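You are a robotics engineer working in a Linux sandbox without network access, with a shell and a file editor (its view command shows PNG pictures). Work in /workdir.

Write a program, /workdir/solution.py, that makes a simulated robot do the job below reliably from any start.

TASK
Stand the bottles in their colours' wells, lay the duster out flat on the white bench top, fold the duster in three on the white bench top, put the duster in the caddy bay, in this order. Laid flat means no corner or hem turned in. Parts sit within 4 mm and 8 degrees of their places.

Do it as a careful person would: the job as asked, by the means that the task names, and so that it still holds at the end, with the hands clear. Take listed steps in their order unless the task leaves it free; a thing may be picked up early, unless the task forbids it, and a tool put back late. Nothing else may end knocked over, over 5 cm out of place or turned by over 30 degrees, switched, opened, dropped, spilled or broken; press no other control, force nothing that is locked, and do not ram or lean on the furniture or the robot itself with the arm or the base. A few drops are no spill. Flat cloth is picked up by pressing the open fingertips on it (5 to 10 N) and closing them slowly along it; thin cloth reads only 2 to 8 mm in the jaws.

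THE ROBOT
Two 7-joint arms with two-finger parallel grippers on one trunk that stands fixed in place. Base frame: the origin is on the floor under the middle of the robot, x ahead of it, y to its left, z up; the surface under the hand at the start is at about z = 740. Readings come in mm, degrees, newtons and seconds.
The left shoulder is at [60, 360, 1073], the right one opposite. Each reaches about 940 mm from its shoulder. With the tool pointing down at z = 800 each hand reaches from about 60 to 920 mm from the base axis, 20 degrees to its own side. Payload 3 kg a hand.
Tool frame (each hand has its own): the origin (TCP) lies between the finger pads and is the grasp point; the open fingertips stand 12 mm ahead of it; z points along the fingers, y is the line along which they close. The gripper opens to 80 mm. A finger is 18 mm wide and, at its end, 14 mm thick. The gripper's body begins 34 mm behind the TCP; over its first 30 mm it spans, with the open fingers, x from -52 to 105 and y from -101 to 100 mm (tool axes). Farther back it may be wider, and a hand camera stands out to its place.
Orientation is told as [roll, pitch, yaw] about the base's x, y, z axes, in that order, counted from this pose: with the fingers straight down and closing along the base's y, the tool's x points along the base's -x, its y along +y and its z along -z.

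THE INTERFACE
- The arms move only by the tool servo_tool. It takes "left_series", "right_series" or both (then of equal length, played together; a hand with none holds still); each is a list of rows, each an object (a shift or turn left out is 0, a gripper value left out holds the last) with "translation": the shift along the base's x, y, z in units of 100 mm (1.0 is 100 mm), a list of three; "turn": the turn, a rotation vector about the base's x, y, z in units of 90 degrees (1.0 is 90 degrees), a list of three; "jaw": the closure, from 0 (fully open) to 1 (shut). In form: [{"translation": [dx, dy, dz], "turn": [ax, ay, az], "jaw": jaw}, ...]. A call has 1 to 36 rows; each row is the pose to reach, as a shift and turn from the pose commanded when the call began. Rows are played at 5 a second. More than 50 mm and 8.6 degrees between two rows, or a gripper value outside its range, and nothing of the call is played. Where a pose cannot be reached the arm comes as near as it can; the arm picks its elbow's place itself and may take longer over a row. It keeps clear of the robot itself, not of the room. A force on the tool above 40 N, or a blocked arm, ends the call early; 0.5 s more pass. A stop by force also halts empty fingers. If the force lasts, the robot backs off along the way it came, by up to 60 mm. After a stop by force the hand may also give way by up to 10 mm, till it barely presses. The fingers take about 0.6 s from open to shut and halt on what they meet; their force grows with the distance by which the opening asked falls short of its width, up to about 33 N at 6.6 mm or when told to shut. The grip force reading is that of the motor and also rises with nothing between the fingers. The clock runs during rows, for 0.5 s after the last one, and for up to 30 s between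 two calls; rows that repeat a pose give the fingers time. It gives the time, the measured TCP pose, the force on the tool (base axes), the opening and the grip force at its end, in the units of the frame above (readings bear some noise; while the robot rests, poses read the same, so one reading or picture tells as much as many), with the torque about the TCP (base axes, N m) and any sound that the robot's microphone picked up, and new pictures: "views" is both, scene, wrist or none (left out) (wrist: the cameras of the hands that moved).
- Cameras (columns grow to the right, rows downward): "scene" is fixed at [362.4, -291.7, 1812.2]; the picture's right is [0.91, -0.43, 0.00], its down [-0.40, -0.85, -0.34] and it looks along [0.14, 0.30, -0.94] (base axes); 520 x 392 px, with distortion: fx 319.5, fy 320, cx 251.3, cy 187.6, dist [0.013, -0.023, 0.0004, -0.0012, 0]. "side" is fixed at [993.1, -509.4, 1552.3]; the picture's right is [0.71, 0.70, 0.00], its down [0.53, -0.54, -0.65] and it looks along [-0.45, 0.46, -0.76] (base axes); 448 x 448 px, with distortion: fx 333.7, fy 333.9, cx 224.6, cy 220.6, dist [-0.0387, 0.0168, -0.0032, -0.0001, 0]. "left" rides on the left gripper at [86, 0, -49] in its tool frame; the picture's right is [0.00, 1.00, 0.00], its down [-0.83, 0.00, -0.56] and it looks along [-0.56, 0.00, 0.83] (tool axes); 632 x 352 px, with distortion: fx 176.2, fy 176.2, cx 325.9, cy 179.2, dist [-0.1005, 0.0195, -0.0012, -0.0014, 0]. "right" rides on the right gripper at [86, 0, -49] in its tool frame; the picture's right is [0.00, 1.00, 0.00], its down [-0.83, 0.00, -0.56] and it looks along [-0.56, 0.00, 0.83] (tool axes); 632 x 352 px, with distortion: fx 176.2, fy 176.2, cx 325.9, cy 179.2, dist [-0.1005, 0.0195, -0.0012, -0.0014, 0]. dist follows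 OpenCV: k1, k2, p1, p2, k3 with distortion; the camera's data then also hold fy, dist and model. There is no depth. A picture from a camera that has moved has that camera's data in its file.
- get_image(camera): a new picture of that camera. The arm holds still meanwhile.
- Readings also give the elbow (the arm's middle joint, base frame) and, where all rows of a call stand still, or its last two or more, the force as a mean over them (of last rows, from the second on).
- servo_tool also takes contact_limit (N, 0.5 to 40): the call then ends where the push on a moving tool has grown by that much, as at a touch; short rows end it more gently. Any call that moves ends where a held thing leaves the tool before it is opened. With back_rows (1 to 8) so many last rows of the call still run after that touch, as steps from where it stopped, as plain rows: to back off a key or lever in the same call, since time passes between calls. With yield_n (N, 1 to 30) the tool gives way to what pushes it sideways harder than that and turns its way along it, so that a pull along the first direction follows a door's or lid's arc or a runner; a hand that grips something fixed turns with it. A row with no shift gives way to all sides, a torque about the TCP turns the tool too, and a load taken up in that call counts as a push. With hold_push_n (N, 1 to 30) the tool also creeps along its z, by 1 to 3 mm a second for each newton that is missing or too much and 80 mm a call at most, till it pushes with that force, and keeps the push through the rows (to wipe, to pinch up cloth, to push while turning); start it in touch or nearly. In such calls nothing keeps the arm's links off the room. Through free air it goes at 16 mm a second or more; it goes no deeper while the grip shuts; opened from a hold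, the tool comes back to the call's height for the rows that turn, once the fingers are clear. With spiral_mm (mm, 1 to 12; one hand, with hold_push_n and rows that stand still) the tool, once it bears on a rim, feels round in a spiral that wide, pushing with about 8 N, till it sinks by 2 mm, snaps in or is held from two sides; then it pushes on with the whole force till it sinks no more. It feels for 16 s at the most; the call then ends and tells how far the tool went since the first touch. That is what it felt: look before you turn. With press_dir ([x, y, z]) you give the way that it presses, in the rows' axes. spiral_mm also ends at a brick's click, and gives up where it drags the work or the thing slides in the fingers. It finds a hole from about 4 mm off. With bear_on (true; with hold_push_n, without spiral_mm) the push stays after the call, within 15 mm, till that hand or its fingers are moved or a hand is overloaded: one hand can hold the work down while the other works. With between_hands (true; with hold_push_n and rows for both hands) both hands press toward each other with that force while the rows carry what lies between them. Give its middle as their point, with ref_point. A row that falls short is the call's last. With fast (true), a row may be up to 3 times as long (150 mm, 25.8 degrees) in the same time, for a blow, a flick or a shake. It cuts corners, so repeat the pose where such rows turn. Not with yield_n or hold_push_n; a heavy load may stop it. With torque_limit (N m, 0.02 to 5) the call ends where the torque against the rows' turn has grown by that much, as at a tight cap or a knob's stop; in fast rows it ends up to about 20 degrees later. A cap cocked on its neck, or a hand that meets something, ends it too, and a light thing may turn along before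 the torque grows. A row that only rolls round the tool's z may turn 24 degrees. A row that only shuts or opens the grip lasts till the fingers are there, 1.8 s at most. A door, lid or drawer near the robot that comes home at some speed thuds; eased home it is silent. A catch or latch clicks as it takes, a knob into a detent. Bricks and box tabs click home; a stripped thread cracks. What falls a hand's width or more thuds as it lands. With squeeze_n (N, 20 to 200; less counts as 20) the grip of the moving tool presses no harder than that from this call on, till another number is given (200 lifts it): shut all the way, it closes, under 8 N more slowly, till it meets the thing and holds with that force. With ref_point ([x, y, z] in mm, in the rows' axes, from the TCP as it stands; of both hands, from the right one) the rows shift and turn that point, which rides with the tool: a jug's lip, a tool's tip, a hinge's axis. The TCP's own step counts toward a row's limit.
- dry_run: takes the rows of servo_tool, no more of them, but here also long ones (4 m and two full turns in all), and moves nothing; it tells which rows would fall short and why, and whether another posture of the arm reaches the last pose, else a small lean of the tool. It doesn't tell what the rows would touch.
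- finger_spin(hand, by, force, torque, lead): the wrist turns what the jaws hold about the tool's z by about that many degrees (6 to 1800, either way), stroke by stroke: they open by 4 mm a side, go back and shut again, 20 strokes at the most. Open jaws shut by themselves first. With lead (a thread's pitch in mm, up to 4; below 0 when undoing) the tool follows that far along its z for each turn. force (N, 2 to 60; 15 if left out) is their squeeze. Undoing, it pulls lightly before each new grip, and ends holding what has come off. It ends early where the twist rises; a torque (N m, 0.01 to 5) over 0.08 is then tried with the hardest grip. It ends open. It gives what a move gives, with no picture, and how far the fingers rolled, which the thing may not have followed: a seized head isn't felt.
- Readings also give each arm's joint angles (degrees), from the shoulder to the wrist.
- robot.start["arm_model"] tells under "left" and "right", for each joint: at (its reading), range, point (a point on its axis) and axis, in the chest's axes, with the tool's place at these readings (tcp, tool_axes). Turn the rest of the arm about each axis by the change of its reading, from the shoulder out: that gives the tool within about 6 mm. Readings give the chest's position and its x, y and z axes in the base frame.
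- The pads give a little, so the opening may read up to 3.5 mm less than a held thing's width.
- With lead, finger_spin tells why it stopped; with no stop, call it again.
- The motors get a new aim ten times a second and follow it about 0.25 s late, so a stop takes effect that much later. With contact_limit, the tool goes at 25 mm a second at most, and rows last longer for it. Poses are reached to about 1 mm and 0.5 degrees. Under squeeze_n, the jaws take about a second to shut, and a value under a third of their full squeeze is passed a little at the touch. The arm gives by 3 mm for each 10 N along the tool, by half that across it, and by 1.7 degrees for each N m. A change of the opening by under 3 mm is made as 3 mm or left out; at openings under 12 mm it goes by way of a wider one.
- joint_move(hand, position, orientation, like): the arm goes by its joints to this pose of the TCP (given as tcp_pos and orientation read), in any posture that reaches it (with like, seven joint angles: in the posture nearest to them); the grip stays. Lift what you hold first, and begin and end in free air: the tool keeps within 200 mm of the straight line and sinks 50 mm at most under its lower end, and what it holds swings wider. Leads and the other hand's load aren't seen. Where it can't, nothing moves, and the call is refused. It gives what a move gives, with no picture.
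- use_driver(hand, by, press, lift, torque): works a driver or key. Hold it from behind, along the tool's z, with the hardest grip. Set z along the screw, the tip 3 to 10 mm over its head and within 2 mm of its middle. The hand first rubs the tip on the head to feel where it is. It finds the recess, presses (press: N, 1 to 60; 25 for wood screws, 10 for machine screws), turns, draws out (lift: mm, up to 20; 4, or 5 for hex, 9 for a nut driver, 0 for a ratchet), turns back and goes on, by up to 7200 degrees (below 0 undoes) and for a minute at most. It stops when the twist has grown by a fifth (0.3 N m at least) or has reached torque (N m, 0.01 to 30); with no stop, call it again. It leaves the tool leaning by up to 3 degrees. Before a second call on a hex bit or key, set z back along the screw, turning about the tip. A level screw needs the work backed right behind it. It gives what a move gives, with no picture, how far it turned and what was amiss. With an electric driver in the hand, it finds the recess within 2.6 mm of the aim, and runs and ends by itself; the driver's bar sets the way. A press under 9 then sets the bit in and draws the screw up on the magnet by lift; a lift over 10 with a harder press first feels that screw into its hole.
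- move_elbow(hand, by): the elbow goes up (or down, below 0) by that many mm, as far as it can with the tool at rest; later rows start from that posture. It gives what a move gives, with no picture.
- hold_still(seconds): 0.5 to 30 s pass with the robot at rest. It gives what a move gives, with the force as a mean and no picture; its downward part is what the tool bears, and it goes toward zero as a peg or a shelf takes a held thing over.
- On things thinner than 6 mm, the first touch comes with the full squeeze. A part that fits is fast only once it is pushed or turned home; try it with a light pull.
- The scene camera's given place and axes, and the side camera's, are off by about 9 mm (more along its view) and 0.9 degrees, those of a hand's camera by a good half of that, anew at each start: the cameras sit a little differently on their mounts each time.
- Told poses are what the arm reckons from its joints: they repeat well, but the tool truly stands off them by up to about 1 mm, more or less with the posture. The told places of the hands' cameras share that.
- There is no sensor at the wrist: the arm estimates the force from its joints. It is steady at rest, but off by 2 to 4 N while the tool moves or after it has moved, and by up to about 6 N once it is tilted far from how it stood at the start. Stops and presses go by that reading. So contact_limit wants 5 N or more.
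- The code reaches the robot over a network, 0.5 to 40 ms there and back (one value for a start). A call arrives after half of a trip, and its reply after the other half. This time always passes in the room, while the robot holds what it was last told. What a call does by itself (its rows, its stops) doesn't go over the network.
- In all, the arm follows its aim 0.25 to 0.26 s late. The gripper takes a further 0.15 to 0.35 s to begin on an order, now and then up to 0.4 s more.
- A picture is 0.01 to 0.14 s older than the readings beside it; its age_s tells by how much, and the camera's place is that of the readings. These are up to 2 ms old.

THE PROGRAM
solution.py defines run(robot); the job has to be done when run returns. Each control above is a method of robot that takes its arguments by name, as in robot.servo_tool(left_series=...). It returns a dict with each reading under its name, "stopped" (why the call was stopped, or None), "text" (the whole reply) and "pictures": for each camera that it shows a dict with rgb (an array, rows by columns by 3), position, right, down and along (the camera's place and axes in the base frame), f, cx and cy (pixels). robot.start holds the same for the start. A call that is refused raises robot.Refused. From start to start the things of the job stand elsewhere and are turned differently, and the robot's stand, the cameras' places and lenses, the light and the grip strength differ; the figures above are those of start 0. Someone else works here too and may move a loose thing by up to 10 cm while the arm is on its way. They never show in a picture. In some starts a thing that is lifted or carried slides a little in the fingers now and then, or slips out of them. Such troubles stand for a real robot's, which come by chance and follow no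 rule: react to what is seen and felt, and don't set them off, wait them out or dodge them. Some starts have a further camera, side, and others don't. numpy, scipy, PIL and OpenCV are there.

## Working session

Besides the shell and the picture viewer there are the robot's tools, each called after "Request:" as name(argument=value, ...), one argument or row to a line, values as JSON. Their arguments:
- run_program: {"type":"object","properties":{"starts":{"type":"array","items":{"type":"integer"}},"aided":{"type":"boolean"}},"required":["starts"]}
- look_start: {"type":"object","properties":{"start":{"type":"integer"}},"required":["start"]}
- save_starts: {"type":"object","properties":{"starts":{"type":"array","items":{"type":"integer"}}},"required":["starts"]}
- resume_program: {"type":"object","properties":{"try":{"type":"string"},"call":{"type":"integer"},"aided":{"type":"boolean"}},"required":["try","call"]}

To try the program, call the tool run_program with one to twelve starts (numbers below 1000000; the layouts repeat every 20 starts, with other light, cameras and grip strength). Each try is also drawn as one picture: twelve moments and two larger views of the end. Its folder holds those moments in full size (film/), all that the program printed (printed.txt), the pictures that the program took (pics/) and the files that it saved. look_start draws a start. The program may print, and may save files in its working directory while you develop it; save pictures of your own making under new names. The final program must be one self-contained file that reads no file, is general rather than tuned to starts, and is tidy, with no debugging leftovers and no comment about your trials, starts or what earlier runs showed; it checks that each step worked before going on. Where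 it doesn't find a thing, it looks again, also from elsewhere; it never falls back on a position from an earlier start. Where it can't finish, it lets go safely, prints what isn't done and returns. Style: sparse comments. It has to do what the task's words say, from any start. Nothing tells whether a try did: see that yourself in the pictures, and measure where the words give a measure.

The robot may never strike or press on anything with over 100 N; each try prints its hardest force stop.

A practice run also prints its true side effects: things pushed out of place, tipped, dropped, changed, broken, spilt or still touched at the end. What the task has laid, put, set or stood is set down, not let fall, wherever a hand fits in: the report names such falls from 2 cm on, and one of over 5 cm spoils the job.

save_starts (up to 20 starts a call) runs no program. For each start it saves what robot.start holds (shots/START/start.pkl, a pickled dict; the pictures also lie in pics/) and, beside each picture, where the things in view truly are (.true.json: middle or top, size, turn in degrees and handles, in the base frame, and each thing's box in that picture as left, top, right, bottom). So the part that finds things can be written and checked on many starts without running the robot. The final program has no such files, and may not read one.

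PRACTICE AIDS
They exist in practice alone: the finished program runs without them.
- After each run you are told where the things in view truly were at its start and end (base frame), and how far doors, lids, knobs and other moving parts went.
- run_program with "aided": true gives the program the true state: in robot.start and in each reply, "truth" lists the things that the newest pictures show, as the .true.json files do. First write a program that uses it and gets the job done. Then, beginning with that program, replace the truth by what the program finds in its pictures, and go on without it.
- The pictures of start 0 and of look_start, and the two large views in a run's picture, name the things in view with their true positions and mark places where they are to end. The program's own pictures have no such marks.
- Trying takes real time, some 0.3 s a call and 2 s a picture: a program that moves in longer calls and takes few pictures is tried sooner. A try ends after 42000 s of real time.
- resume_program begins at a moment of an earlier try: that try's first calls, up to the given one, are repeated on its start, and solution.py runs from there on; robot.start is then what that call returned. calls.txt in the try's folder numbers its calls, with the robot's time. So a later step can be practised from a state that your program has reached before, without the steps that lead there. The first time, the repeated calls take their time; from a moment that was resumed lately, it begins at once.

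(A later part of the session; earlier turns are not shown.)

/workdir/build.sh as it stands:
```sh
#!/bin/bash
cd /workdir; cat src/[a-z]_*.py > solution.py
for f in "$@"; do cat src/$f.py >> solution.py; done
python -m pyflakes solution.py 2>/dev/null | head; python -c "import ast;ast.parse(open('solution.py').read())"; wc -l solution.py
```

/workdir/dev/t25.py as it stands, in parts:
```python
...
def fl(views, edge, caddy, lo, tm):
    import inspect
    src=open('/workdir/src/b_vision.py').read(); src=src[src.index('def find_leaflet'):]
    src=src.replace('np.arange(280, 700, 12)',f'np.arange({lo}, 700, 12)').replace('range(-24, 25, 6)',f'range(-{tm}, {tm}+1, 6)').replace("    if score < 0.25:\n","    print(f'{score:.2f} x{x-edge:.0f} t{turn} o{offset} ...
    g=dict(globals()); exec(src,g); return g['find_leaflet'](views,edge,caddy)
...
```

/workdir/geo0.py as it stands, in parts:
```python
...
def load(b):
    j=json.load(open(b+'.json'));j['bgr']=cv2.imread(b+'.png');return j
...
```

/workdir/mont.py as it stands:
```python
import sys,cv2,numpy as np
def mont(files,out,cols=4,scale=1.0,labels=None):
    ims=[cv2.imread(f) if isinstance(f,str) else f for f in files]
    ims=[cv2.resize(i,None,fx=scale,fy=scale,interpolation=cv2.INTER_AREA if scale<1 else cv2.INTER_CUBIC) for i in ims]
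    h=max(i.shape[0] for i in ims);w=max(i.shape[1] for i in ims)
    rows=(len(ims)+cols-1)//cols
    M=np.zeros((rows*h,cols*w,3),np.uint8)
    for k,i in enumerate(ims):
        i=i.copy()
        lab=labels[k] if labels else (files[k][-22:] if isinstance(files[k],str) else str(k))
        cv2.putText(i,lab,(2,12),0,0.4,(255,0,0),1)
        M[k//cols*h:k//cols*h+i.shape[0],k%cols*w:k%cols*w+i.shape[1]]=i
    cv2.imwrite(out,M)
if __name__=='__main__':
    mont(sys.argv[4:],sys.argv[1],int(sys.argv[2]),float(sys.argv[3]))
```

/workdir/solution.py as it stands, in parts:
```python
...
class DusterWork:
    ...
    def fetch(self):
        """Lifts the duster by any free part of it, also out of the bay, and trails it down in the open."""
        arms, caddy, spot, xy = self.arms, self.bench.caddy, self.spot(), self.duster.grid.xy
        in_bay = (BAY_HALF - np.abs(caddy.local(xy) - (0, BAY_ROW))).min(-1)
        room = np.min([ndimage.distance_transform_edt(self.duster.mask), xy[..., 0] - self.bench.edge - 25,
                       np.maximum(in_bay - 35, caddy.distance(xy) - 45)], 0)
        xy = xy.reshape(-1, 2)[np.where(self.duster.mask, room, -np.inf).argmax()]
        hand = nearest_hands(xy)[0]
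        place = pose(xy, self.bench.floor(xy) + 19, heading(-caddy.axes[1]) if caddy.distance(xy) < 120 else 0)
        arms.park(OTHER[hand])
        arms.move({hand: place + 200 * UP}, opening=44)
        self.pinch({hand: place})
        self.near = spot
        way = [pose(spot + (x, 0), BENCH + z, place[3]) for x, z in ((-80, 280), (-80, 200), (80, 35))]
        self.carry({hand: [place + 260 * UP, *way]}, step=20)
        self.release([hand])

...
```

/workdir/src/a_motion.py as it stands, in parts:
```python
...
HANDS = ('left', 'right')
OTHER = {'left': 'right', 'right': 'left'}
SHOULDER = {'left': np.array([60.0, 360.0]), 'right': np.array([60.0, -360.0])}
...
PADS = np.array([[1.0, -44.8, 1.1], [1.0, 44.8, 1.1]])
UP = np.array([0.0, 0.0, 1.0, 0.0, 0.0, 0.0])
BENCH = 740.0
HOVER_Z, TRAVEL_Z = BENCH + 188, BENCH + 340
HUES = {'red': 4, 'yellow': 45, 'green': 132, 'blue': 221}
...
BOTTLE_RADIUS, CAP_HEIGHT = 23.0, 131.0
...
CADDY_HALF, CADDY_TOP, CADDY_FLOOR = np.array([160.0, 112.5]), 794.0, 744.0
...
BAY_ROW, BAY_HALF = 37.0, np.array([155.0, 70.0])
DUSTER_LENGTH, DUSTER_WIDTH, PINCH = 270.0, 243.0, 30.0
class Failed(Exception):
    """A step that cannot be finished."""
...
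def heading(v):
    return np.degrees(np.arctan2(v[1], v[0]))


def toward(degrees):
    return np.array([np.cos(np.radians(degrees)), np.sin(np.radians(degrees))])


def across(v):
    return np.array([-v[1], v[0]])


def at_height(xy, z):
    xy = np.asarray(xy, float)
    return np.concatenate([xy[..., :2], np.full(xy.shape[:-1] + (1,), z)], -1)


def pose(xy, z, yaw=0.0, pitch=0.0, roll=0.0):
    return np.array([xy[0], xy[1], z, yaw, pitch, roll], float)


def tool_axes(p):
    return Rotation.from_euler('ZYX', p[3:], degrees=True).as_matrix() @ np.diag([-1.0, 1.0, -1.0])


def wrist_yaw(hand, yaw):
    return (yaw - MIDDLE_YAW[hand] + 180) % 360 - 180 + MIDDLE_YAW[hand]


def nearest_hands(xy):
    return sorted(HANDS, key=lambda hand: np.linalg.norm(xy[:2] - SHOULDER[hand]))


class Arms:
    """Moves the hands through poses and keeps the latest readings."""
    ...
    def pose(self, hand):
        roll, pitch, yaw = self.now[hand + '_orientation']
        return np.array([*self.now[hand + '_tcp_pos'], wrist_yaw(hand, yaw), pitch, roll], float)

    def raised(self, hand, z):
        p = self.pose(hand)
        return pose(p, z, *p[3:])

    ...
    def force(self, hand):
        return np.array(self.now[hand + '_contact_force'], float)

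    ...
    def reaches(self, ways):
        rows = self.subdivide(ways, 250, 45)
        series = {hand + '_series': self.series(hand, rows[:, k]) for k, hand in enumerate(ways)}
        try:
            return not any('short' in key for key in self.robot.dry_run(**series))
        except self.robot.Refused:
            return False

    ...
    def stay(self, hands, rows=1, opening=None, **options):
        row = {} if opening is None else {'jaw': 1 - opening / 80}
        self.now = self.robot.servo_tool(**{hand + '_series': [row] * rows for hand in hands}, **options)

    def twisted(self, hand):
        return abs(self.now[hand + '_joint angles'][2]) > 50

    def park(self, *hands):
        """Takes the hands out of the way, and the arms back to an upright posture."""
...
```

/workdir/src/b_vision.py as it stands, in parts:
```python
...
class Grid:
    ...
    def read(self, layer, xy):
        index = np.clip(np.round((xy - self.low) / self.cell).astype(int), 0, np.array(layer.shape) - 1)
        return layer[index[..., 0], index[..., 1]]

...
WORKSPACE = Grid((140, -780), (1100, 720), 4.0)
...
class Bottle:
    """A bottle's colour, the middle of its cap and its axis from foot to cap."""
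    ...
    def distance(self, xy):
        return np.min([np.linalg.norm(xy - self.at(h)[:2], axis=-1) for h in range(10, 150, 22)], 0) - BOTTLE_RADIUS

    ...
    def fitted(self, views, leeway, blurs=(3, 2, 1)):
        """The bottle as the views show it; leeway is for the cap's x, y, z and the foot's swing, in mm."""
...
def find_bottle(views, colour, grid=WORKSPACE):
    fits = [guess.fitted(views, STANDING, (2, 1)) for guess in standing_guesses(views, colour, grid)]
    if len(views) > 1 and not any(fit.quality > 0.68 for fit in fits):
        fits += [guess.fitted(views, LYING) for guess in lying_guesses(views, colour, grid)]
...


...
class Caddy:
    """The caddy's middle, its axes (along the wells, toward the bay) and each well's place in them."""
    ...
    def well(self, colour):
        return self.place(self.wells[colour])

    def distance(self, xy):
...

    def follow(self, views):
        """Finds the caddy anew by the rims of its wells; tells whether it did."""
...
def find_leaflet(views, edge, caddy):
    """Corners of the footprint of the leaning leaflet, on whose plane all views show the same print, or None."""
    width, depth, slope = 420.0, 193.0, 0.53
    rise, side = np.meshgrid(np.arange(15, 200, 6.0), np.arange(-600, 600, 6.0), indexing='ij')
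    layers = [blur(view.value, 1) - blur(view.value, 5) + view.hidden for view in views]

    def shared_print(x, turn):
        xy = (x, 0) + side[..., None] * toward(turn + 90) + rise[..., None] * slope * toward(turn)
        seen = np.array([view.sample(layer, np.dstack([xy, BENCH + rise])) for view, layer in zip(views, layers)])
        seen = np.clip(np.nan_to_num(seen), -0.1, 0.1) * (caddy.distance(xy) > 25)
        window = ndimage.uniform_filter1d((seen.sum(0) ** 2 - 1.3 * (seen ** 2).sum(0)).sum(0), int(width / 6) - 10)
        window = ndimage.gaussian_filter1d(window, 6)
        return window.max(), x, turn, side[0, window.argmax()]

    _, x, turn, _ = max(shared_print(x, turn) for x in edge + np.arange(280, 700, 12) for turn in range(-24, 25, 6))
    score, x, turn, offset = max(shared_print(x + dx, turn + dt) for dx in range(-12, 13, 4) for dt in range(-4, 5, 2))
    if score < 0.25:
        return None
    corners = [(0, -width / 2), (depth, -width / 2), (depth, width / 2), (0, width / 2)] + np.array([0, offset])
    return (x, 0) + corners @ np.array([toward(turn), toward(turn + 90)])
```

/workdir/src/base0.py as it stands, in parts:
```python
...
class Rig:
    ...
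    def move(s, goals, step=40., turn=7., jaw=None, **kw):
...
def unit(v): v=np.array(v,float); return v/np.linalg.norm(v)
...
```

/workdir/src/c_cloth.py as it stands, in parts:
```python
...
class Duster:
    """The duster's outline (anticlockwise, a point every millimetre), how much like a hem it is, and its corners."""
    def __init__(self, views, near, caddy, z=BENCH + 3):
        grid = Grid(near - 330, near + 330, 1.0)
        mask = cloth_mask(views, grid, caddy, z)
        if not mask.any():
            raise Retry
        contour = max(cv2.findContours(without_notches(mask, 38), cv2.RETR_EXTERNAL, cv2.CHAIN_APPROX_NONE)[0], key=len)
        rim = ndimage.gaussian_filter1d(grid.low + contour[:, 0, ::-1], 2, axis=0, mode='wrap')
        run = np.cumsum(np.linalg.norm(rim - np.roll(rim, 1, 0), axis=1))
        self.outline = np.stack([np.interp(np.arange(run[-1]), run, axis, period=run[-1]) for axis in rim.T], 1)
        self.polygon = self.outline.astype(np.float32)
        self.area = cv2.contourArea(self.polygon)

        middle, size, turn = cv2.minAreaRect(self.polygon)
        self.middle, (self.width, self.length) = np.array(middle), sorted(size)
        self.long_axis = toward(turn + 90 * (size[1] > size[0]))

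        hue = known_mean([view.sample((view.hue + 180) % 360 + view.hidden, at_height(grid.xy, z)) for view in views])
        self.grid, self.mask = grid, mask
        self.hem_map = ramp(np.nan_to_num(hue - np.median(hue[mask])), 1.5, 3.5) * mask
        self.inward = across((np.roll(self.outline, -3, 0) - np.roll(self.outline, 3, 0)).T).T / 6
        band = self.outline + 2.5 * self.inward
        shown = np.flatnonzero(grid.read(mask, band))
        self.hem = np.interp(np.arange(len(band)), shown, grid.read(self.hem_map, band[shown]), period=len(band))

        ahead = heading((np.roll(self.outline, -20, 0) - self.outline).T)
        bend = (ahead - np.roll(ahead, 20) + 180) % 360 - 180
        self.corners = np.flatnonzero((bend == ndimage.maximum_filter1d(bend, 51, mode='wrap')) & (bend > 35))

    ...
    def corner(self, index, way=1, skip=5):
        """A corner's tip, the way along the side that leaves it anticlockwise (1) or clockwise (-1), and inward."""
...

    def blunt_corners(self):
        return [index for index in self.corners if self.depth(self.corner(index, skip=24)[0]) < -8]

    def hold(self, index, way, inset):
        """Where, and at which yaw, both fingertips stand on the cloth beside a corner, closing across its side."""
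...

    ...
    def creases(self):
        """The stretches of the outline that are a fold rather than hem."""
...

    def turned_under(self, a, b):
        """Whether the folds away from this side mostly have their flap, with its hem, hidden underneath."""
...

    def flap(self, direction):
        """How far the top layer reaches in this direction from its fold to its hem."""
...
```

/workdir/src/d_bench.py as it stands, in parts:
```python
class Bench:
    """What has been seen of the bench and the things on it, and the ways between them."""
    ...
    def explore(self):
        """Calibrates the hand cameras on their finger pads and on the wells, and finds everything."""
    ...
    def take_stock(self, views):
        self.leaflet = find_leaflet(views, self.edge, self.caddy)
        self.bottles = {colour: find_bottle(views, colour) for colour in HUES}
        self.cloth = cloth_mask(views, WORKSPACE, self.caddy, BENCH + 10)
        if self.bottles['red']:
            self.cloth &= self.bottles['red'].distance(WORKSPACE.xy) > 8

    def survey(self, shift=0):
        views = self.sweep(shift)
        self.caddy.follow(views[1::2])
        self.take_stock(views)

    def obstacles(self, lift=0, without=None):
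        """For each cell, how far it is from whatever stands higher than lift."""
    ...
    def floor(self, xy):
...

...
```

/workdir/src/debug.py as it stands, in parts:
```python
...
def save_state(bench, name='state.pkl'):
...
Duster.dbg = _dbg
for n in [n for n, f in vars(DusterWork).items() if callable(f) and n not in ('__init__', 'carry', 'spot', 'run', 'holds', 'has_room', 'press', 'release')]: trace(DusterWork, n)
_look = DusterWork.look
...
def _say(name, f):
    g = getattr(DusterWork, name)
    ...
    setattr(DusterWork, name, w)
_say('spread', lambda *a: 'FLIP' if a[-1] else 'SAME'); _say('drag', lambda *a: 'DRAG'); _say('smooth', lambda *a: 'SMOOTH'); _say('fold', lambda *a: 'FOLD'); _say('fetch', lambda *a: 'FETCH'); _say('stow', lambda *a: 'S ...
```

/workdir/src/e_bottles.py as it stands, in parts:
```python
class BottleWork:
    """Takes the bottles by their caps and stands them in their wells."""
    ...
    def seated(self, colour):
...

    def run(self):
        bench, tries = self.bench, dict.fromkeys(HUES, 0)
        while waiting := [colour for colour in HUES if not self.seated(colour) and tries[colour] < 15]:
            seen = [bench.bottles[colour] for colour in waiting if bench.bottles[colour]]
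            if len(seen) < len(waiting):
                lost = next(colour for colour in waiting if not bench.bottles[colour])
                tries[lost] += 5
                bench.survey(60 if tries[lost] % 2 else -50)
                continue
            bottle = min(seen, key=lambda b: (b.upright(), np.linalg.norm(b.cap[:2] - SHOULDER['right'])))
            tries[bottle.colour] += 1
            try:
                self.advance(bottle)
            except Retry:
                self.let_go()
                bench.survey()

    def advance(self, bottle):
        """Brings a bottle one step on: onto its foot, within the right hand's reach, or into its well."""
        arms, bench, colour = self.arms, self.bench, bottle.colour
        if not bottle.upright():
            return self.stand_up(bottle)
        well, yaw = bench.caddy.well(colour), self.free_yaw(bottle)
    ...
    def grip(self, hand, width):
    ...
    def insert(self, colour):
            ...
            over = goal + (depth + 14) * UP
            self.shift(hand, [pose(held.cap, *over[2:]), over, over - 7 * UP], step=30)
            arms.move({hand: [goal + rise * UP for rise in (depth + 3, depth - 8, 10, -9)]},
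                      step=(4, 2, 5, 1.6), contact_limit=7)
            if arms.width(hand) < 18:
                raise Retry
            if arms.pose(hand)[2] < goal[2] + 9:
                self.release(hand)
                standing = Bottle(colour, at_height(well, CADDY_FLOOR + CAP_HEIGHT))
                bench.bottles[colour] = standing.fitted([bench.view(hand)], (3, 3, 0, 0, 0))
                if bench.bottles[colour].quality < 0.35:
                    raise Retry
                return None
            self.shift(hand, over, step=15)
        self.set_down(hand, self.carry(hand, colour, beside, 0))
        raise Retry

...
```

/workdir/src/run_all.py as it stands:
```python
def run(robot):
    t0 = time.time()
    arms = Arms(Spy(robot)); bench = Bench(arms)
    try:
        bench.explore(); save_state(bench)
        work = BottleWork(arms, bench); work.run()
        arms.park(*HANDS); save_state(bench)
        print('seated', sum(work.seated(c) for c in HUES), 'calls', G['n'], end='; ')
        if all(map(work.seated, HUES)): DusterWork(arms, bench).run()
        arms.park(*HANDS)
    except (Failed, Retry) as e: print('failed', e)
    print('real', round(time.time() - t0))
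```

```bash
cd /workdir && cp -r src src_033 && python - <<'EOF'
import re
def sub(f,a,b,n=1):
    s=open(f).read(); assert s.count(a)>=1,(f,a); s=s.replace(a,b,n); open(f,'w').write(s)
sub('src/b_vision.py','if score < 0.25:','if score < 0.5:')
sub('src/d_bench.py',"""        self.bottles = {colour: find_bottle(views, colour) for colour in HUES}
""","""        for colour in HUES:
            in_well = self.in_well(views, colour)
            self.bottles[colour] = in_well if in_well.quality > 0.47 else find_bottle(views, colour)
""")
sub('src/d_bench.py',"""    def survey(self, shift=0):""","""    def in_well(self, views, colour):
        standing = Bottle(colour, at_height(self.caddy.well(colour), CADDY_FLOOR + CAP_HEIGHT))
        return standing.fitted(views, (3, 3, 0, 0, 0))

    def survey(self, shift=0):""")
sub('src/e_bottles.py',"""                standing = Bottle(colour, at_height(well, CADDY_FLOOR + CAP_HEIGHT))
                bench.bottles[colour] = standing.fitted([bench.view(hand)], (3, 3, 0, 0, 0))
""","""                bench.bottles[colour] = bench.in_well([bench.view(hand)], colour)
""")
sub('src/e_bottles.py',"""            try:
                self.advance(bottle)
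            except Retry:
                self.let_go()
                bench.survey()
""","""            try:
                self.advance(bottle)
                if not all(map(self.seated, HUES)):
                    continue
            except Retry:
                self.let_go()
            bench.survey()
        if waiting := [colour for colour in HUES if not self.seated(colour)]:
            raise Failed('not in its well: ' + ', '.join(waiting))
""")
EOF
cat > src/f_duster.py <<'EOF'


class DusterWork:
    """Lays the duster out by two corners, folds its near and far thirds in, and lays the strip in the bay."""

    # A pinch's way in a fold: run, share of any further run, height and lean. It opens at the third point.
    FOLD = ((24, 0, 60, 0), (66, 0.5, 73, 20), (108, 1, 56, 35), (151, 1, 61, 35), (151, 1, 90, 0))

    def __init__(self, arms, bench):
        self.arms, self.bench = arms, bench
        self.near = self.duster = self.span = self.depth = None
        self.state = 'laid out flat, folded or put in the bay'

    def run(self):
        self.near = WORKSPACE.xy[self.bench.cloth].mean(0) if self.bench.cloth.any() else self.spot()
        for _ in range(5):
            self.lay_flat()
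            with contextlib.suppress(Retry):
                for step in (self.fold, self.fold, self.stow):
                    self.repeat(step)
                return
        raise Failed('the duster did not stay folded')

    def repeat(self, step):
        """Tries a step again for as long as a miss leaves the duster folded as it was."""
        thirds = self.thirds()
        for missed in range(4):
            try:
                return step(missed)
            except Retry:
                self.let_go()
            self.look()
            if step == self.fold and self.folded_to(thirds - 1):
                return None
            if self.thirds() != thirds:
                break
        raise Retry

    def thirds(self):
        """How many thirds of its depth the duster covers; None if it is no such oblong."""
        duster = self.duster
        for thirds, filled in ((1, 0.8), (2, 0.87), (3, 0.92)):
            width, length = sorted((self.span, thirds * self.depth / 3))
            if (-15 < duster.width - width < 30 and -25 < duster.length - length < 40
                    and duster.area > filled * duster.length * duster.width):
                return thirds
        return None

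    def folded_to(self, thirds):
        return self.thirds() == thirds and self.duster.flap((1 if thirds == 2 else -1, 0)) > 0.22 * self.depth

    def spot(self):
        """The middle of the place where the duster is laid out, with room round it for the hands."""
        bench, xy, free = self.bench, WORKSPACE.xy, self.bench.obstacles(70)
        rooms = [xy[..., 0] - bench.edge - 150, bench.caddy.distance(xy) - 260]
        rooms += [WORKSPACE.read(free, xy + (180, y)) for y in (-200, -70, 70, 200)]
        rooms += [np.linalg.norm(xy + (-117, y) - SHOULDER[hand], axis=-1) - 280 for hand, y in zip(HANDS, (115, -115))]
        cost = np.linalg.norm(xy - (480, 0), axis=-1) - 20 * np.minimum(np.min(rooms, 0), 25)
        return xy.reshape(-1, 2)[cost.argmin()]

    def look(self):
        arms, bench = self.arms, self.bench
        for shift in (0, 0, 60, -50, 0):
            hand, side = ('right', 1) if np.linalg.norm(self.near - SHOULDER['right']) < 700 else ('left', -1)
            arms.park(OTHER[hand], *[hand] * arms.twisted(hand))
            over = pose(self.near + (0, 55 * side), 965, 90 * side, 20)
            views = bench.look({hand: [arms.raised(hand, max(arms.pose(hand)[2], HOVER_Z)), over]}, opening=80)
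            if arms.pose(hand)[2] < HOVER_Z - 10:
                arms.park(hand)
                continue
            try:
                self.duster = Duster(views, self.near, bench.caddy)
            except Retry:
                bench.survey(shift)
                self.near = WORKSPACE.xy[bench.cloth].mean(0) if bench.cloth.any() else self.near
                continue
            off, self.near = np.linalg.norm(self.duster.middle - self.near), self.duster.middle
            if off < 35:
                return self.duster
        raise Failed('the duster was not found')

    def grips(self, a, b, inset):
        """The ways to take a side by both ends: for each hand its corner, the way along the side and its pose."""
        duster = self.duster
        for ends in sorted(itertools.permutations(((a, 1), (b, -1))), key=lambda e: duster.outline[e[1][0]] @ (0.07, 1)):
            holds = [duster.hold(index, way, inset) for index, way in ends]
            places = [pose(xy, BENCH + 14, wrist_yaw(hand, yaw)) for hand, (xy, yaw) in zip(HANDS, holds)]
            apart = (places[0] - places[1])[:2]
            if np.linalg.norm(apart) > 125 and apart[1] > -40 and all(map(self.has_room, places)):
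                yield {hand: (*end, place) for hand, end, place in zip(HANDS, ends, places)}

    def has_room(self, place):
        body = place[:2] + [(x, y, 0) for x in (-30, 105) for y in (-100, 0, 100)] @ tool_axes(place).T[:, :2]
        return (place[0] > self.bench.edge + 25 and self.bench.caddy.distance(body).min() > 5
                and WORKSPACE.read(self.bench.obstacles(70), body[[0, 1, 2, 4]]).min() > -25)

    def can_take(self, grips, onward):
        return self.arms.reaches({hand: [place + 140 * UP, place, *onward[hand]] for hand, (_, _, place) in grips.items()})

    def take(self, grips, inset):
        ways = {hand: [place + 140 * UP, place + 70 * UP] for hand, (_, _, place) in grips.items()}
        places = {}
        for view, (hand, (index, way, place)) in zip(self.bench.look(ways, opening=PINCH), grips.items()):
            close = Duster([view], place[:2], self.bench.caddy)
            gaps = np.linalg.norm(close.outline[close.corners] - self.duster.outline[index], axis=1)
            if not len(gaps) or gaps.min() > 35:
                raise Retry
            xy = close.hold(close.corners[gaps.argmin()], way, inset)[0] if gaps.min() < 8 else place
            places[hand] = pose(xy, *place[2:])
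        self.pinch(places)
        return places

    def press(self, places, push):
        arms = self.arms
        if not arms.move({hand: [place + 45 * UP, place + 8 * UP] for hand, place in places.items()}, step=(30, 8)):
            raise Retry
        for _ in range(4):
            arms.stay(places, 6, hold_push_n=push)
            if all(arms.force(hand)[2] > push - 2 for hand in places):
                break

    def pinch(self, places):
        self.press(places, 8)
        self.arms.stay(places, opening=0, squeeze_n=40)
        self.carry({hand: self.arms.pose(hand) + 12 * UP for hand in places}, step=6)

    def carry(self, ways, **options):
        if not self.arms.move(ways, **options) or not all(map(self.holds, ways)):
            raise Retry

    def holds(self, hand):
        return 1.2 < self.arms.width(hand) < 25

    def release(self, hands, opening=40):
        self.arms.stay(hands, opening=opening)
        self.arms.move({hand: self.arms.pose(hand) + 60 * UP for hand in hands}, step=12)

    def let_go(self):
        """Lays down what is still held, over the bench, and takes the hands off it and apart."""
        arms = self.arms
        held = {hand: arms.pose(hand) for hand in HANDS if self.holds(hand)}
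        if held:
            middle, shift = np.mean(list(held.values()), 0), np.zeros(2)
            if middle[2] > BENCH + 120:
                off = self.spot() - middle[:2]
                shift = off + (90 * np.sign(off[0]), -np.clip(off[1], -130, 130))
            arms.move({hand: [p + pose((0, shift[1]), 0), pose(p[:2] + shift, min(p[2], BENCH + 30), p[3])]
                       for hand, p in held.items()}, step=15)
        if low := [hand for hand in HANDS if hand in held or arms.pose(hand)[2] < BENCH + 120]:
            self.release(low)
        if arms.pose('left')[1] - arms.pose('right')[1] < 140:
            arms.move({hand: arms.pose(hand) + pose((0, y), 30) for hand, y in zip(HANDS, (70, -70))}, step=20)

    def abreast(self, span, sense, *points):
        return {hand: [pose(self.spot() + (sense * x, side * span / 2), BENCH + z, -90 * side) for x, z in points]
                for hand, side in zip(HANDS, (1, -1))}

    def hoist(self, places, sense, top):
        """Ways that lift a held side and turn it crosswise with the hands at a steady distance."""
        start = np.array([places[hand] for hand in HANDS]) + 50 * UP
        side = (start[0] - start[1])[:2]
        span = np.linalg.norm(side) - 3
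        goal = np.concatenate(list(self.abreast(span, sense, top).values()))
        rows = [start]
        for turned, moved in ((0.35, 0.1), (0.7, 0.4), (1, 1)):
            row = start + turned * (goal - start)
            middle = (start + moved * (goal - start)).mean(0)[:2]
            row[:, :2] = middle + np.outer((1, -1), span / 2 * toward(90 + (1 - turned) * (heading(side) % 360 - 90)))
            rows.append(row)
        return dict(zip(HANDS, np.swapaxes(rows, 0, 1)))

    def spread(self, a, b, inset, overturn):
        """Lifts the duster by the ends of one side, draws that taut and trails it down; tells whether it could."""
        arms, top = self.arms, (-180, 280)

        def apart():
            return np.linalg.norm((arms.pose('left') - arms.pose('right'))[:3])

        for grips in self.grips(a, b, inset):
            sense = grips['left' if overturn else 'right'][1]
            if self.can_take(grips, self.hoist({hand: grip[2] for hand, grip in grips.items()}, sense, top)):
                break
        else:
            return False
        places = self.take(grips, inset)
        self.near = self.spot()
        self.carry(self.hoist(places, sense, top), step=(20, 25, 25, 25), rest=2)
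        taut = not arms.move(self.abreast(DUSTER_LENGTH - 32, sense, top), step=1.5, contact_limit=5)
        self.carry(self.abreast(apart() - 5 * taut, sense, top, (65, 55), (105, 32)), step=(5, 18, 12))
        self.release(HANDS, PINCH)
        return True

    def drag(self, ends, inset):
        """Draws the duster by one of these corners toward where that would lie when laid out; tells whether it could."""
        arms, duster, spot = self.arms, self.duster, self.spot()
        for index, way in sorted(ends, key=lambda end: duster.outline[end[0]] @ (duster.middle - spot - (60, 0))):
            xy, yaw = duster.hold(index, way, inset)
            outward = unit(xy - duster.middle)
            target = spot + np.clip(170 * outward, -115, 115)
            for hand in nearest_hands(xy):
                arms.park(OTHER[hand])
                for turn in sorted((wrist_yaw(hand, yaw), wrist_yaw(hand, yaw + 180)), key=abs):
                    place, goal = pose(xy, BENCH + 14, turn), pose(target, BENCH + 30, turn)
                    if self.has_room(place) and arms.reaches({hand: [place + 140 * UP, place, goal]}):
                        arms.move({hand: place + 140 * UP}, opening=PINCH)
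                        self.pinch({hand: place})
                        self.carry({hand: goal}, step=15)
                        self.release([hand], PINCH)
                        self.near = target - 110 * outward
                        return True
        return False

    def hang_out(self):
        """Lifts the duster near a corner, also out of the bay, lets it hang and trails it down in the open."""
        arms, bench, duster, spot = self.arms, self.bench, self.duster, self.spot()
        caddy, xy = bench.caddy, duster.grid.xy
        in_bay = (BAY_HALF - np.abs(caddy.local(xy) - (0, BAY_ROW))).min(-1)
        room = np.min([ndimage.distance_transform_edt(duster.mask), xy[..., 0] - bench.edge - 25,
                       np.maximum(in_bay - 20, caddy.distance(xy) - 45),
                       np.linalg.norm(xy - SHOULDER['right'], axis=-1) - 285], 0)
        score = 20 * np.minimum(room, 18) - np.linalg.norm(xy - duster.likeliest_corner(), axis=-1)
        xy = xy.reshape(-1, 2)[np.where(duster.mask, score, -np.inf).argmax()]
        hand = nearest_hands(xy)[0]
        place = pose(xy, bench.floor(xy) + 19, heading(-caddy.axes[1]) if caddy.distance(xy) < 120 else 0)
        arms.park(OTHER[hand])
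        arms.move({hand: place + 200 * UP}, opening=PINCH)
        self.pinch({hand: place})
        self.near = spot
        way = [pose(spot + (0, y), BENCH + z, place[3]) for y, z in ((-130, 360), (-130, 310), (150, 35))]
        self.carry({hand: [place + 340 * UP, *way]}, step=20)
        self.release([hand], PINCH)

    def smooth(self):
        """Strokes each diagonal out to its length; then each hand wipes over its corner while the other holds."""
        arms = self.arms
        tips = np.array([self.duster.corner(index, skip=15)[0] for index in self.duster.corners])
        for pair in sorted((tips[::2], tips[1::2]), key=lambda pair: -np.linalg.norm(pair[0] - pair[1])):
            ends = pair[np.argsort(-pair[:, 1])]
            lacking = np.hypot(DUSTER_LENGTH, DUSTER_WIDTH) - np.linalg.norm(ends[0] - ends[1])
            stroke = min(lacking / 2 + 3, 25)
            outward = {hand: pose(unit(a - b), 0) for hand, a, b in zip(HANDS, ends, ends[::-1])}
            places = {hand: pose(tip, BENCH + 14, wrist_yaw(hand, heading(-outward[hand]))) - 45 * outward[hand]
                      for hand, tip in zip(HANDS, ends)}
            arms.move({hand: place + 90 * UP for hand, place in places.items()}, opening=0)
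            self.press(places, 4)
            if stroke > 2:
                arms.move({hand: arms.pose(hand) + stroke * outward[hand] for hand in HANDS}, step=2, hold_push_n=4)
            for hand in HANDS:
                wipe = ((0, 4), (55, 4), (55, 30), (0, 30), (0, 6), (0, 0))
                arms.move({hand: [arms.pose(hand) + run * outward[hand] + rise * UP for run, rise in wipe]},
                          step=(2, 5, 15, 30, 12, 2))
            arms.move({hand: arms.pose(hand) + 90 * UP for hand in HANDS}, step=15)

    def in_place(self):
        duster = self.duster
        return (len(duster.corners) == 4 and duster.openness() > 0.6 and np.abs(duster.long_axis).min() < 0.3
                and np.abs(duster.middle - self.spot()).max() < 70 and duster.outline[:, 0].min() > self.bench.edge + 10
                and self.bench.caddy.distance(duster.outline).min() > 108)

    def lay_flat(self):
        smoothed = doubted = missed = plain = stuck = best = 0
        dragged = False
        for _ in range(30):
            duster = self.look()
            creased, openness = sum(map(len, duster.creases())), duster.openness()
            stuck, best = (stuck + 1, best) if openness < min(best + 0.05, 0.7) else (0, openness)
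            try:
                if self.in_place() and openness > (0.93 if creased else 0.85):
                    open_enough = openness > (np.inf, 0.97, 0.96, 0.93)[smoothed]
                    flat = open_enough and creased <= 40 * doubted and (smoothed == 3 or not duster.blunt_corners())
                    if flat:
                        crosswise = abs(duster.long_axis[1]) > 0.7
                        self.span, self.depth = (DUSTER_LENGTH, DUSTER_WIDTH)[::1 if crosswise else -1]
                        if self.plan_fold(0, 4) and self.plan_fold(1, 4):
                            return
                    elif smoothed < (1 if creased else 3):
                        smoothed += 1
                        self.smooth()
                        continue
                    doubted += open_enough and not flat
                smoothed, inset, sides = 0, (8 if openness < 0.8 else 3) + 3 * (missed % 4), duster.sides()
                for score, a, b in sides[:6] * (stuck < 5):
                    overturn = duster.turned_under(a, b) or plain > 2 or stuck % 2
                    if (dragged or self.in_place() or score > sides[0][0] - 0.3) and self.spread(a, b, inset, overturn):
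                        dragged, plain = False, 0 if overturn else plain + 1
                        break
                else:
                    dragged = not dragged and stuck < 5 and any(
                        self.drag(((a, 1), (b, -1)), inset) for _, a, b in sides[:3])
                    if not dragged:
                        self.hang_out()
                        best = 0
                missed = 0
            except Retry:
                missed += 1
                self.let_go()
        raise Failed('the duster could not be laid flat')

    def plan_fold(self, stage, inset):
        """The grips for the first or second fold, and each hand's way counted from its grip; or None."""
        duster, sense = self.duster, 1 - 2 * stage
        a, b = (duster.corners[(duster.outline[duster.corners] @ (sense, side * sense)).argmin()] for side in (-1, 1))
        inward = across(unit(duster.outline[b] - duster.outline[a]))
        further = 0.75 * (self.depth - DUSTER_WIDTH) + 10 * stage - 2 * (inset - 4)
        for grips in self.grips(a, b, inset):
            ways = {hand: np.array([pose((run + share * further) * inward, z - 14, 0, 0, -way * lean)
                                    for run, share, z, lean in self.FOLD]) for hand, (_, way, _) in grips.items()}
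            if self.can_take(grips, {hand: grips[hand][2] + way for hand, way in ways.items()}):
                return grips, ways
        return None

    def fold(self, missed):
        arms, thirds, inset = self.arms, self.thirds(), 4 + missed
        if not thirds or not (plan := self.plan_fold(3 - thirds, inset)):
            raise Retry
        grips, ways = plan
        places = self.take(grips, inset)
        if min(map(arms.width, HANDS)) < 2.75 and missed < 2:
            raise Retry
        self.carry({hand: places[hand] + way[:3] for hand, way in ways.items()}, step=9)
        arms.stay(HANDS, opening=50)
        arms.move({hand: places[hand] + way[3:] for hand, way in ways.items()}, step=8)
        self.near = self.near + unit(ways['left'][0, :2]) * self.depth / 6
        self.look()
        if not self.folded_to(thirds - 1):
            raise Retry

    def look_into_bay(self):
        arms, caddy = self.arms, self.bench.caddy
        if not arms.move({'right': arms.raised('right', 990)}):
            arms.park('right')
        views = [self.bench.look({'right': pose(caddy.place(local), 990, 0, pitch)}, opening=80)[0]
                 for local, pitch in (((-20, 110), 10), ((140, 10), 30))]
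        caddy.follow(views)
        return views

    def stow(self, missed):
        arms, caddy, hand = self.arms, self.bench.caddy, 'right'
        self.look_into_bay()
        duster = self.look()
        if caddy.distance(duster.outline).min() < 35:
            raise Retry
        along = duster.long_axis * np.sign(duster.long_axis[1])
        place = pose(duster.middle - (self.span / 2 - 14 - 4 * missed) * along, BENCH + 19, heading(along) - 90)
        arms.move({hand: place + 140 * UP}, opening=50)
        self.pinch({hand: place})
        yaw, end = heading(-caddy.axes[1]), 30 - self.span / 2
        # Close to its shoulder the arm needs the wrist leaning outward.
        lean = np.clip((np.linalg.norm(caddy.place((end, BAY_ROW)) - SHOULDER[hand]) - 303) / 3.6, -13, 0)
        way = [pose(caddy.place((x, BAY_ROW + 5)), BENCH + z, yaw, 0, roll)
               for x, z, roll in ((120, 330, 0), (120, 280, 0), (end + 28, 60, lean), (end, 32, lean))]
        self.carry({hand: [pose(duster.middle, BENCH + 330, place[3]), way[0]]}, step=20, rest=3)
        self.near = caddy.place((0, BAY_ROW))
        self.carry({hand: way[1:]}, step=12)
        self.release([hand])
        self.centre()

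    def centre(self):
        """Slides the folded duster to the middle of the bay under the fingertips."""
        arms, caddy, hand = self.arms, self.bench.caddy, 'right'
        for nudges in itertools.count():
            duster = self.duster = Duster(self.look_into_bay(), self.near, caddy, CADDY_FLOOR + 10)
            if self.thirds() != 1 or (np.abs(caddy.local(duster.outline) - (0, BAY_ROW)) > BAY_HALF + 8).any():
                raise Retry
            shift = caddy.place((0, BAY_ROW)) - duster.middle
            turn = (heading(caddy.axes[0]) - heading(duster.long_axis) + 90) % 180 - 90
            if nudges == 3 or (np.linalg.norm(shift) < 3 and abs(turn) < 4):
                return
            place = pose(duster.middle, CADDY_FLOOR + 23 - nudges, heading(-caddy.axes[1]) - turn / 2, -10)
            arms.move({hand: [place + 200 * UP, place + 30 * UP]}, opening=80)
            arms.move({hand: place}, step=4, contact_limit=8)
            arms.move({hand: arms.pose(hand) + pose(shift, 0, turn)}, step=2, turn=1.5, rest=1)
            arms.move({hand: arms.pose(hand) + 60 * UP}, step=12)
EOF
```

```text
(no output)
```

```bash
cd /workdir && python - <<'EOF'
def sub(f,a,b,n=1):
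    s=open(f).read(); assert s.count(a)>=1,(f,a); s=s.replace(a,b,n); open(f,'w').write(s)
F='src/f_duster.py'
sub(F,"        self.state = 'laid out flat, folded or put in the bay'\n","")
sub(F,"""                for step in (self.fold, self.fold, self.stow):
                    self.repeat(step)
""","""                for thirds in (3, 2, 1):
                    self.advance(thirds)
""")
sub(F,'''    def repeat(self, step):
        """Tries a step again for as long as a miss leaves the duster folded as it was."""
        thirds = self.thirds()
        for missed in range(4):
            try:
                return step(missed)
            except Retry:
                self.let_go()
            self.look()
            if step == self.fold and self.folded_to(thirds - 1):
                return None
''','''    def advance(self, thirds):
        """Makes the next fold or stows the strip; tries again for as long as a miss leaves the duster as it was."""
        for missed in range(4):
            try:
                if thirds == 1:
                    self.stow(missed)
                    return
                self.fold(3 - thirds, missed)
            except Retry:
                self.let_go()
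            self.look()
            if self.folded_to(thirds - 1):
                return
''')
sub(F,'''    def fold(self, missed):
        arms, thirds, inset = self.arms, self.thirds(), 4 + missed
        if not thirds or not (plan := self.plan_fold(3 - thirds, inset)):
''','''    def fold(self, stage, missed):
        arms, inset = self.arms, 4 + missed
        if not (plan := self.plan_fold(stage, inset)):
''')
sub(F,'''        self.look()
        if not self.folded_to(thirds - 1):
            raise Retry
''','')
sub(F,"""            row[:, :2] = middle + np.outer((1, -1), span / 2 * toward(90 + (1 - turned) * (heading(side) % 360 - 90)))
""","""            row[:, :2] = middle + np.outer((1, -1), span / 2 * toward(90 + (1 - turned) * askew))
""")
sub(F,"        span = np.linalg.norm(side) - 3\n","        span, askew = np.linalg.norm(side) - 3, heading(-across(side))\n")
sub(F,"body[[0, 1, 2, 4]]).min() > -25","body).min() > -28")
sub(F,"np.maximum(in_bay - 20,","np.maximum(in_bay - 35,")
sub(F,"BENCH + z, place[3]) for y, z in","BENCH + z) for y, z in")
sub(F,"plain = stuck = best = 0","plain = stuck = openness = 0")
sub(F,"""            creased, openness = sum(map(len, duster.creases())), duster.openness()
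            stuck, best = (stuck + 1, best) if openness < min(best + 0.05, 0.7) else (0, openness)
""","""            stuck = stuck + 1 if abs(duster.openness() - openness) < 0.04 and openness < 0.7 else 0
            creased, openness = sum(map(len, duster.creases())), duster.openness()
""")
sub(F,"or stuck % 2","or stuck")
sub(F,"stuck < 5","stuck < 4",2)
sub(F,"                        best = 0\n","                        openness = 0\n")
C='src/c_cloth.py'
sub(C,"""        bend = (ahead - np.roll(ahead, 20) + 180) % 360 - 180
""","""        self.bend = bend = (ahead - np.roll(ahead, 20) + 180) % 360 - 180
""")
sub(C,"""    def blunt_corners(self):""","""    def likeliest_corner(self):
        return self.outline[(ndimage.uniform_filter1d(self.hem, 50, mode='wrap') + self.bend / 150).argmax()]

    def blunt_corners(self):""")
D='src/debug.py'
sub(D,"'has_room', 'press', 'release')","'has_room', 'press', 'release', 'grips', 'abreast', 'hoist', 'thirds', 'can_take', 'plan_fold', 'in_place')")
s=open(D).read(); s=s[:s.index("_say('spread'")]+'''_say('drag', lambda *a: 'DRAG'); _say('smooth', lambda *a: 'SMOOTH'); _say('fold', lambda *a: 'FOLD'); _say('hang_out', lambda *a: 'HANG'); _say('stow', lambda *a: 'STOW')
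_say('take', lambda g, i: '<%.0f>' % heading(-across(g['left'][2] - g['right'][2])))
_say('spread', lambda *a: 'FLIP' if a[-1] else 'SAME')
_flap = Duster.flap
def flap(self, d):
    r = _flap(self, d); print(f'flap {r:.0f}', end=' '); return r
Duster.flap = flap
_init = Duster.__init__
def init(self, views, near, caddy, z=BENCH + 3):
    _init(self, views, near, caddy, z)
    if z > BENCH + 5:
        t = G['spy'].T.get('duster', (0, {'centre': [0, 0]}))[1]
        print('BAY', (caddy.local(self.middle) - (0, BAY_ROW)).round(), (caddy.local(t['centre']) - (0, BAY_ROW)).round(), f'{self.length:.0f}x{self.width:.0f} a{heading(self.long_axis):.0f}', t.get('lies_open'), end='; ')
Duster.__init__ = init
'''
open(D,'w').write(s)
open('src/z_run.py','w').write('''

def run(robot):
    arms = Arms(robot)
    bench = Bench(arms)
    work, undone = BottleWork(arms, bench), 'the bottles are not all in their wells, and the duster is not put away'
    try:
        bench.explore()
        work.run()
        work, undone = DusterWork(arms, bench), 'the duster does not lie folded in the bay'
        work.run()
    except Exception as trouble:
        print(f'Not done: {undone} ({trouble or type(trouble).__name__}).')
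        with contextlib.suppress(robot.Refused):
            work.let_go()
    arms.park(*HANDS)
''')
sub('src/run_all.py',"""        arms.park(*HANDS); save_state(bench)
        print('seated', sum(work.seated(c) for c in HUES), 'calls', G['n'], end='; ')
        if all(map(work.seated, HUES)): DusterWork(arms, bench).run()
""","""        save_state(bench); work = DusterWork(arms, bench)
        print('seated', G['n'], work.spot(), end='; ')
        work.run()
""")
EOF
cat > dev/t28.py <<'EOF'
from t9 import *
done={}
for f in sorted(glob.glob('/workdir/runs/0[123]*/state.pkl')):
    st=int(f.split('start')[1].split('/')[0])%20
    try: S=pickle.load(open(f,'rb'))
    except Exception: continue
    if 'leaflet' in S: done[st]=(f,S)
for st,(f,S) in sorted(done.items()):
    b=Bench(None); b.edge=S['edge']; b.leaflet=S['leaflet'] if st!=8 else None; b.caddy=Caddy.__new__(Caddy); b.caddy.__dict__=S['caddy']; b.cloth=np.zeros(WORKSPACE.xy.shape[:2],bool)
    w=DusterWork(None,b); t=time.time(); sp=w.spot(); t=time.time()-t; free=b.obstacles(70)
    print(st,S['edge'],sp,'edge',sp[0]-b.edge-150,'caddy',round(b.caddy.distance(sp)-260),'leaf',[round(min(WORKSPACE.read(free,sp+(x,y)) for y in (-220,-85,85,220))) for x in (204,217)],'sh',[round(np.linalg.norm(sp+(-117,y)-SHOULDER[h])) for h,y in zip(HANDS,(115,-115))],round(t,3))
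    if st==0:
        for a in (0,45,90,135,180,190):
            pl={'left':pose(sp+100*toward(a),754,wrist_yaw('left',a+180)),'right':pose(sp-100*toward(a),754,wrist_yaw('right',a))}
            print(a,{h:v[:,:4].round().astype(int).tolist() for h,v in w.hoist(pl,1,(-180,280)).items()})
EOF
cd dev; python t28.py
```

```text
0 368.0 [544.   0.] edge 26.0 caddy 27 leaf [33, 22] sh [441, 441] 0.029
0 {'left': [[644, 0, 804, -180], [610, 51, 880, -148], [517, 88, 955, -117], [364, 98, 1020, -90]], 'right': [[444, 0, 804, 0], [442, -51, 880, 31], [427, -88, 955, 63], [364, -98, 1020, 90]]}
45 {'left': [[615, 71, 804, -135], [574, 86, 880, -119], [495, 96, 955, -104], [364, 98, 1020, -90]], 'right': [[473, -71, 804, 45], [478, -86, 880, 61], [449, -96, 955, 76], [364, -98, 1020, 90]]}
90 {'left': [[544, 100, 804, -90], [526, 98, 880, -90], [472, 98, 955, -90], [364, 98, 1020, -90]], 'right': [[544, -100, 804, 90], [526, -98, 880, 90], [472, -98, 955, 90], [364, -98, 1020, 90]]}
135 {'left': [[473, 71, 804, -45], [478, 86, 880, -61], [449, 96, 955, -76], [364, 98, 1020, -90]], 'right': [[615, -71, 804, 135], [574, -86, 880, 119], [495, -96, 955, 104], [364, -98, 1020, 90]]}
180 {'left': [[444, 0, 804, 0], [442, 51, 880, -31], [427, 88, 955, -63], [364, 98, 1020, -90]], 'right': [[644, 0, 804, 180], [610, -51, 880, 148], [517, -88, 955, 117], [364, -98, 1020, 90]]}
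190 {'left': [[446, -17, 804, 10], [437, 42, 880, -25], [423, 85, 955, -60], [364, 98, 1020, -90]], 'right': [[642, 17, 804, 190], [615, -42, 880, 155], [521, -85, 955, 120], [364, -98, 1020, 90]]}
1 268.0 [480. 100.] edge 62.0 caddy 27 leaf [48, 36] sh [336, 459] 0.026
2 220.0 [412.  48.] edge 42.0 caddy 26 leaf [8, -8] sh [307, 376] 0.024
3 220.0 [444.  16.] edge 74.0 caddy 44 leaf [-4, -16] sh [352, 373] 0.024
4 368.0 [544.   0.] edge 26.0 caddy 29 leaf [72, 60] sh [441, 441] 0.024
5 368.0 [544.  48.] edge 26.0 caddy 25 leaf [117, 105] sh [417, 470] 0.026
6 268.0 [480.  48.] edge 62.0 caddy 26 leaf [56, 44] sh [361, 421] 0.025
7 268.0 [488.  96.] edge 70.0 caddy 25 leaf [20, 11] sh [345, 462] 0.024
8 412.0 [588.   0.] edge 26.0 caddy 29 leaf [304, 292] sh [478, 478] 0.024
9 268.0 [480.   0.] edge 62.0 caddy 78 leaf [68, 56] sh [390, 390] 0.024
10 320.0 [496.   0.] edge 26.0 caddy 73 leaf [116, 104] sh [402, 402] 0.024
11 216.0 [440.  96.] edge 74.0 caddy 23 leaf [-12, -23] sh [302, 431] 0.025
12 320.0 [496.   0.] edge 26.0 caddy 78 leaf [104, 92] sh [402, 402] 0.025
13 220.0 [412.   0.] edge 42.0 caddy 27 leaf [4, -11] sh [339, 339] 0.025
14 320.0 [496. 100.] edge 26.0 caddy 28 leaf [56, 44] sh [350, 470] 0.024
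15 268.0 [480.  48.] edge 62.0 caddy 26 leaf [48, 36] sh [361, 421] 0.024
16 316.0 [492.   0.] edge 26.0 caddy 28 leaf [61, 49] sh [399, 399] 0.024
17 320.0 [496.  48.] edge 26.0 caddy 26 leaf [52, 40] sh [375, 433] 0.024
18 220.0 [420.  12.] edge 50.0 caddy 39 leaf [-4, -16] sh [337, 354] 0.023
19 268.0 [456.  28.] edge 38.0 caddy 56 leaf [16, 4] sh [353, 390] 0.025
```

```bash
cd /workdir && python - <<'EOF'
import cv2
from mont import mont
ims=[]
for st in (8,0,3,5):
    for n in ('side',):
        im=cv2.imread(f'shots/{st}/pics/000_{n}.png')
        if im is not None: ims.append(im)
mont(ims[:2],'v/a.png',2,1.7)
EOF
```

```text
(no output)
```

View /workdir/v/a.png

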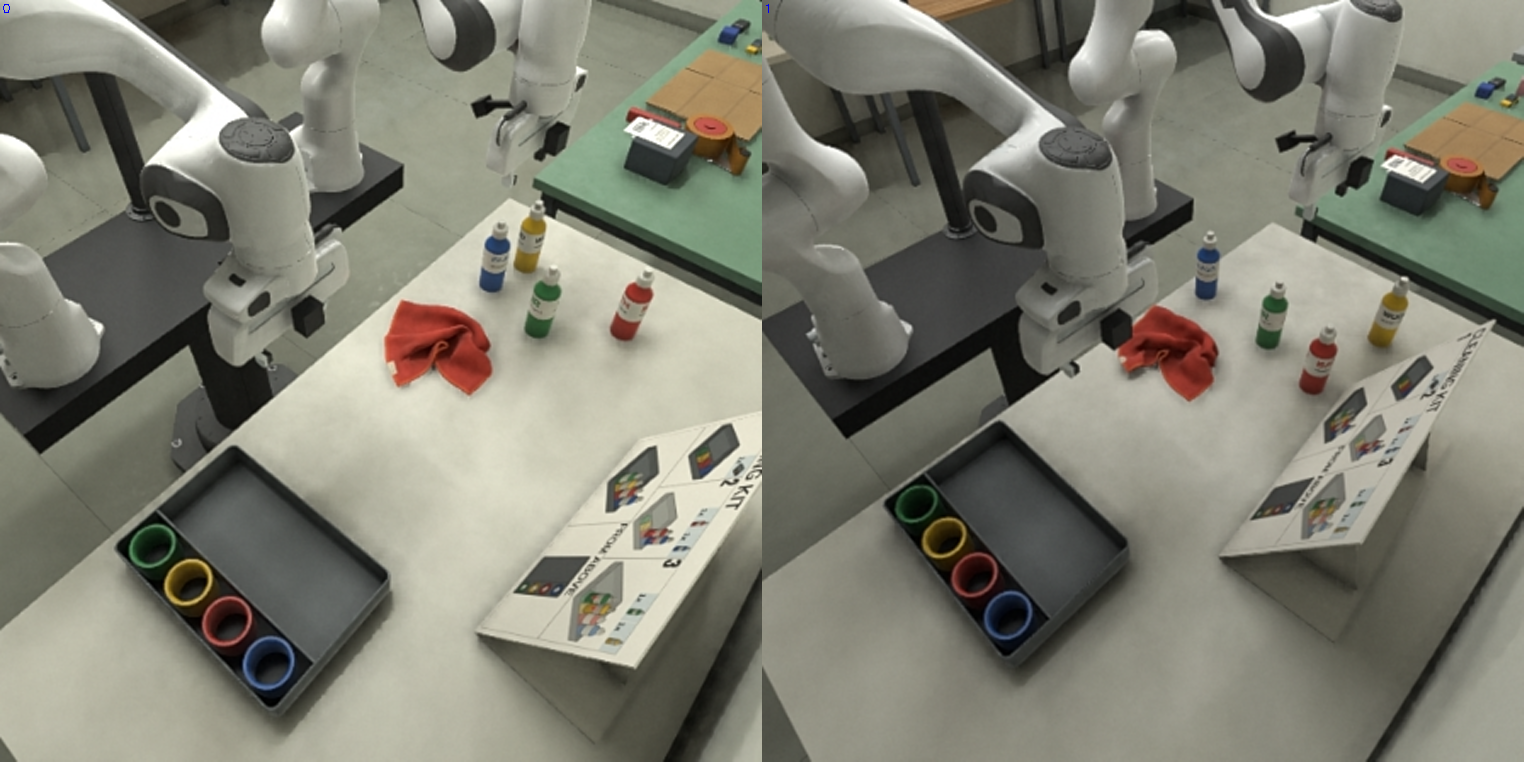

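```bash
cd /workdir && python - <<'EOF'
def sub(f,a,b,n=1):
    s=open(f).read(); assert s.count(a)>=1,(f,a); s=s.replace(a,b,n); open(f,'w').write(s)
F='src/f_duster.py'
sub(F,"body = place[:2] + [(x, y, 0) for x in (-30, 105) for y in (-100, 0, 100)] @ tool_axes(place).T[:, :2]","body = place[:2] + HAND_OUTLINE @ tool_axes(place)[:2, :2].T")
sub(F,"distance(body).min() > 5","distance(body).min() > 10")
sub(F,"body).min() > -28","body).min() > -22")
sub(F,"xy + (180, y)) for y in (-200, -70, 70, 200)","xy + (185, y)) for y in (-150, -50, 50, 150)")
sub('src/a_motion.py',"UP = np.array","HAND_OUTLINE = np.array([(x, side * y) for x, y in ((-52, 25), (-32, 100), (32, 100), (105, 30)) for side in (-1, 1)])\nUP = np.array")
sub('dev/t28.py',"(-220,-85,85,220)","(-150,-85,85,150)"); sub('dev/t28.py',"if st==0:","if 0:")
EOF
cd dev; python t28.py | grep -e '^2 ' -e '^3 ' -e '^11' -e '^13' -e '^18' -e '^19'; cd ..; ./build.sh debug run_all
```

```text
2 220.0 [412.  48.] edge 42.0 caddy 26 leaf [4, -12] sh [307, 376] 0.022
3 220.0 [448.   8.] edge 78.0 caddy 36 leaf [8, -8] sh [360, 371] 0.022
11 216.0 [440.  96.] edge 74.0 caddy 23 leaf [8, -8] sh [302, 431] 0.022
13 220.0 [404.   8.] edge 34.0 caddy 35 leaf [12, -4] sh [328, 340] 0.022
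18 220.0 [428.   8.] edge 58.0 caddy 35 leaf [8, -8] sh [345, 356] 0.022
19 268.0 [444.  -4.] edge 26.0 caddy 24 leaf [4, -9] sh [365, 360] 0.022
1586 solution.py
```

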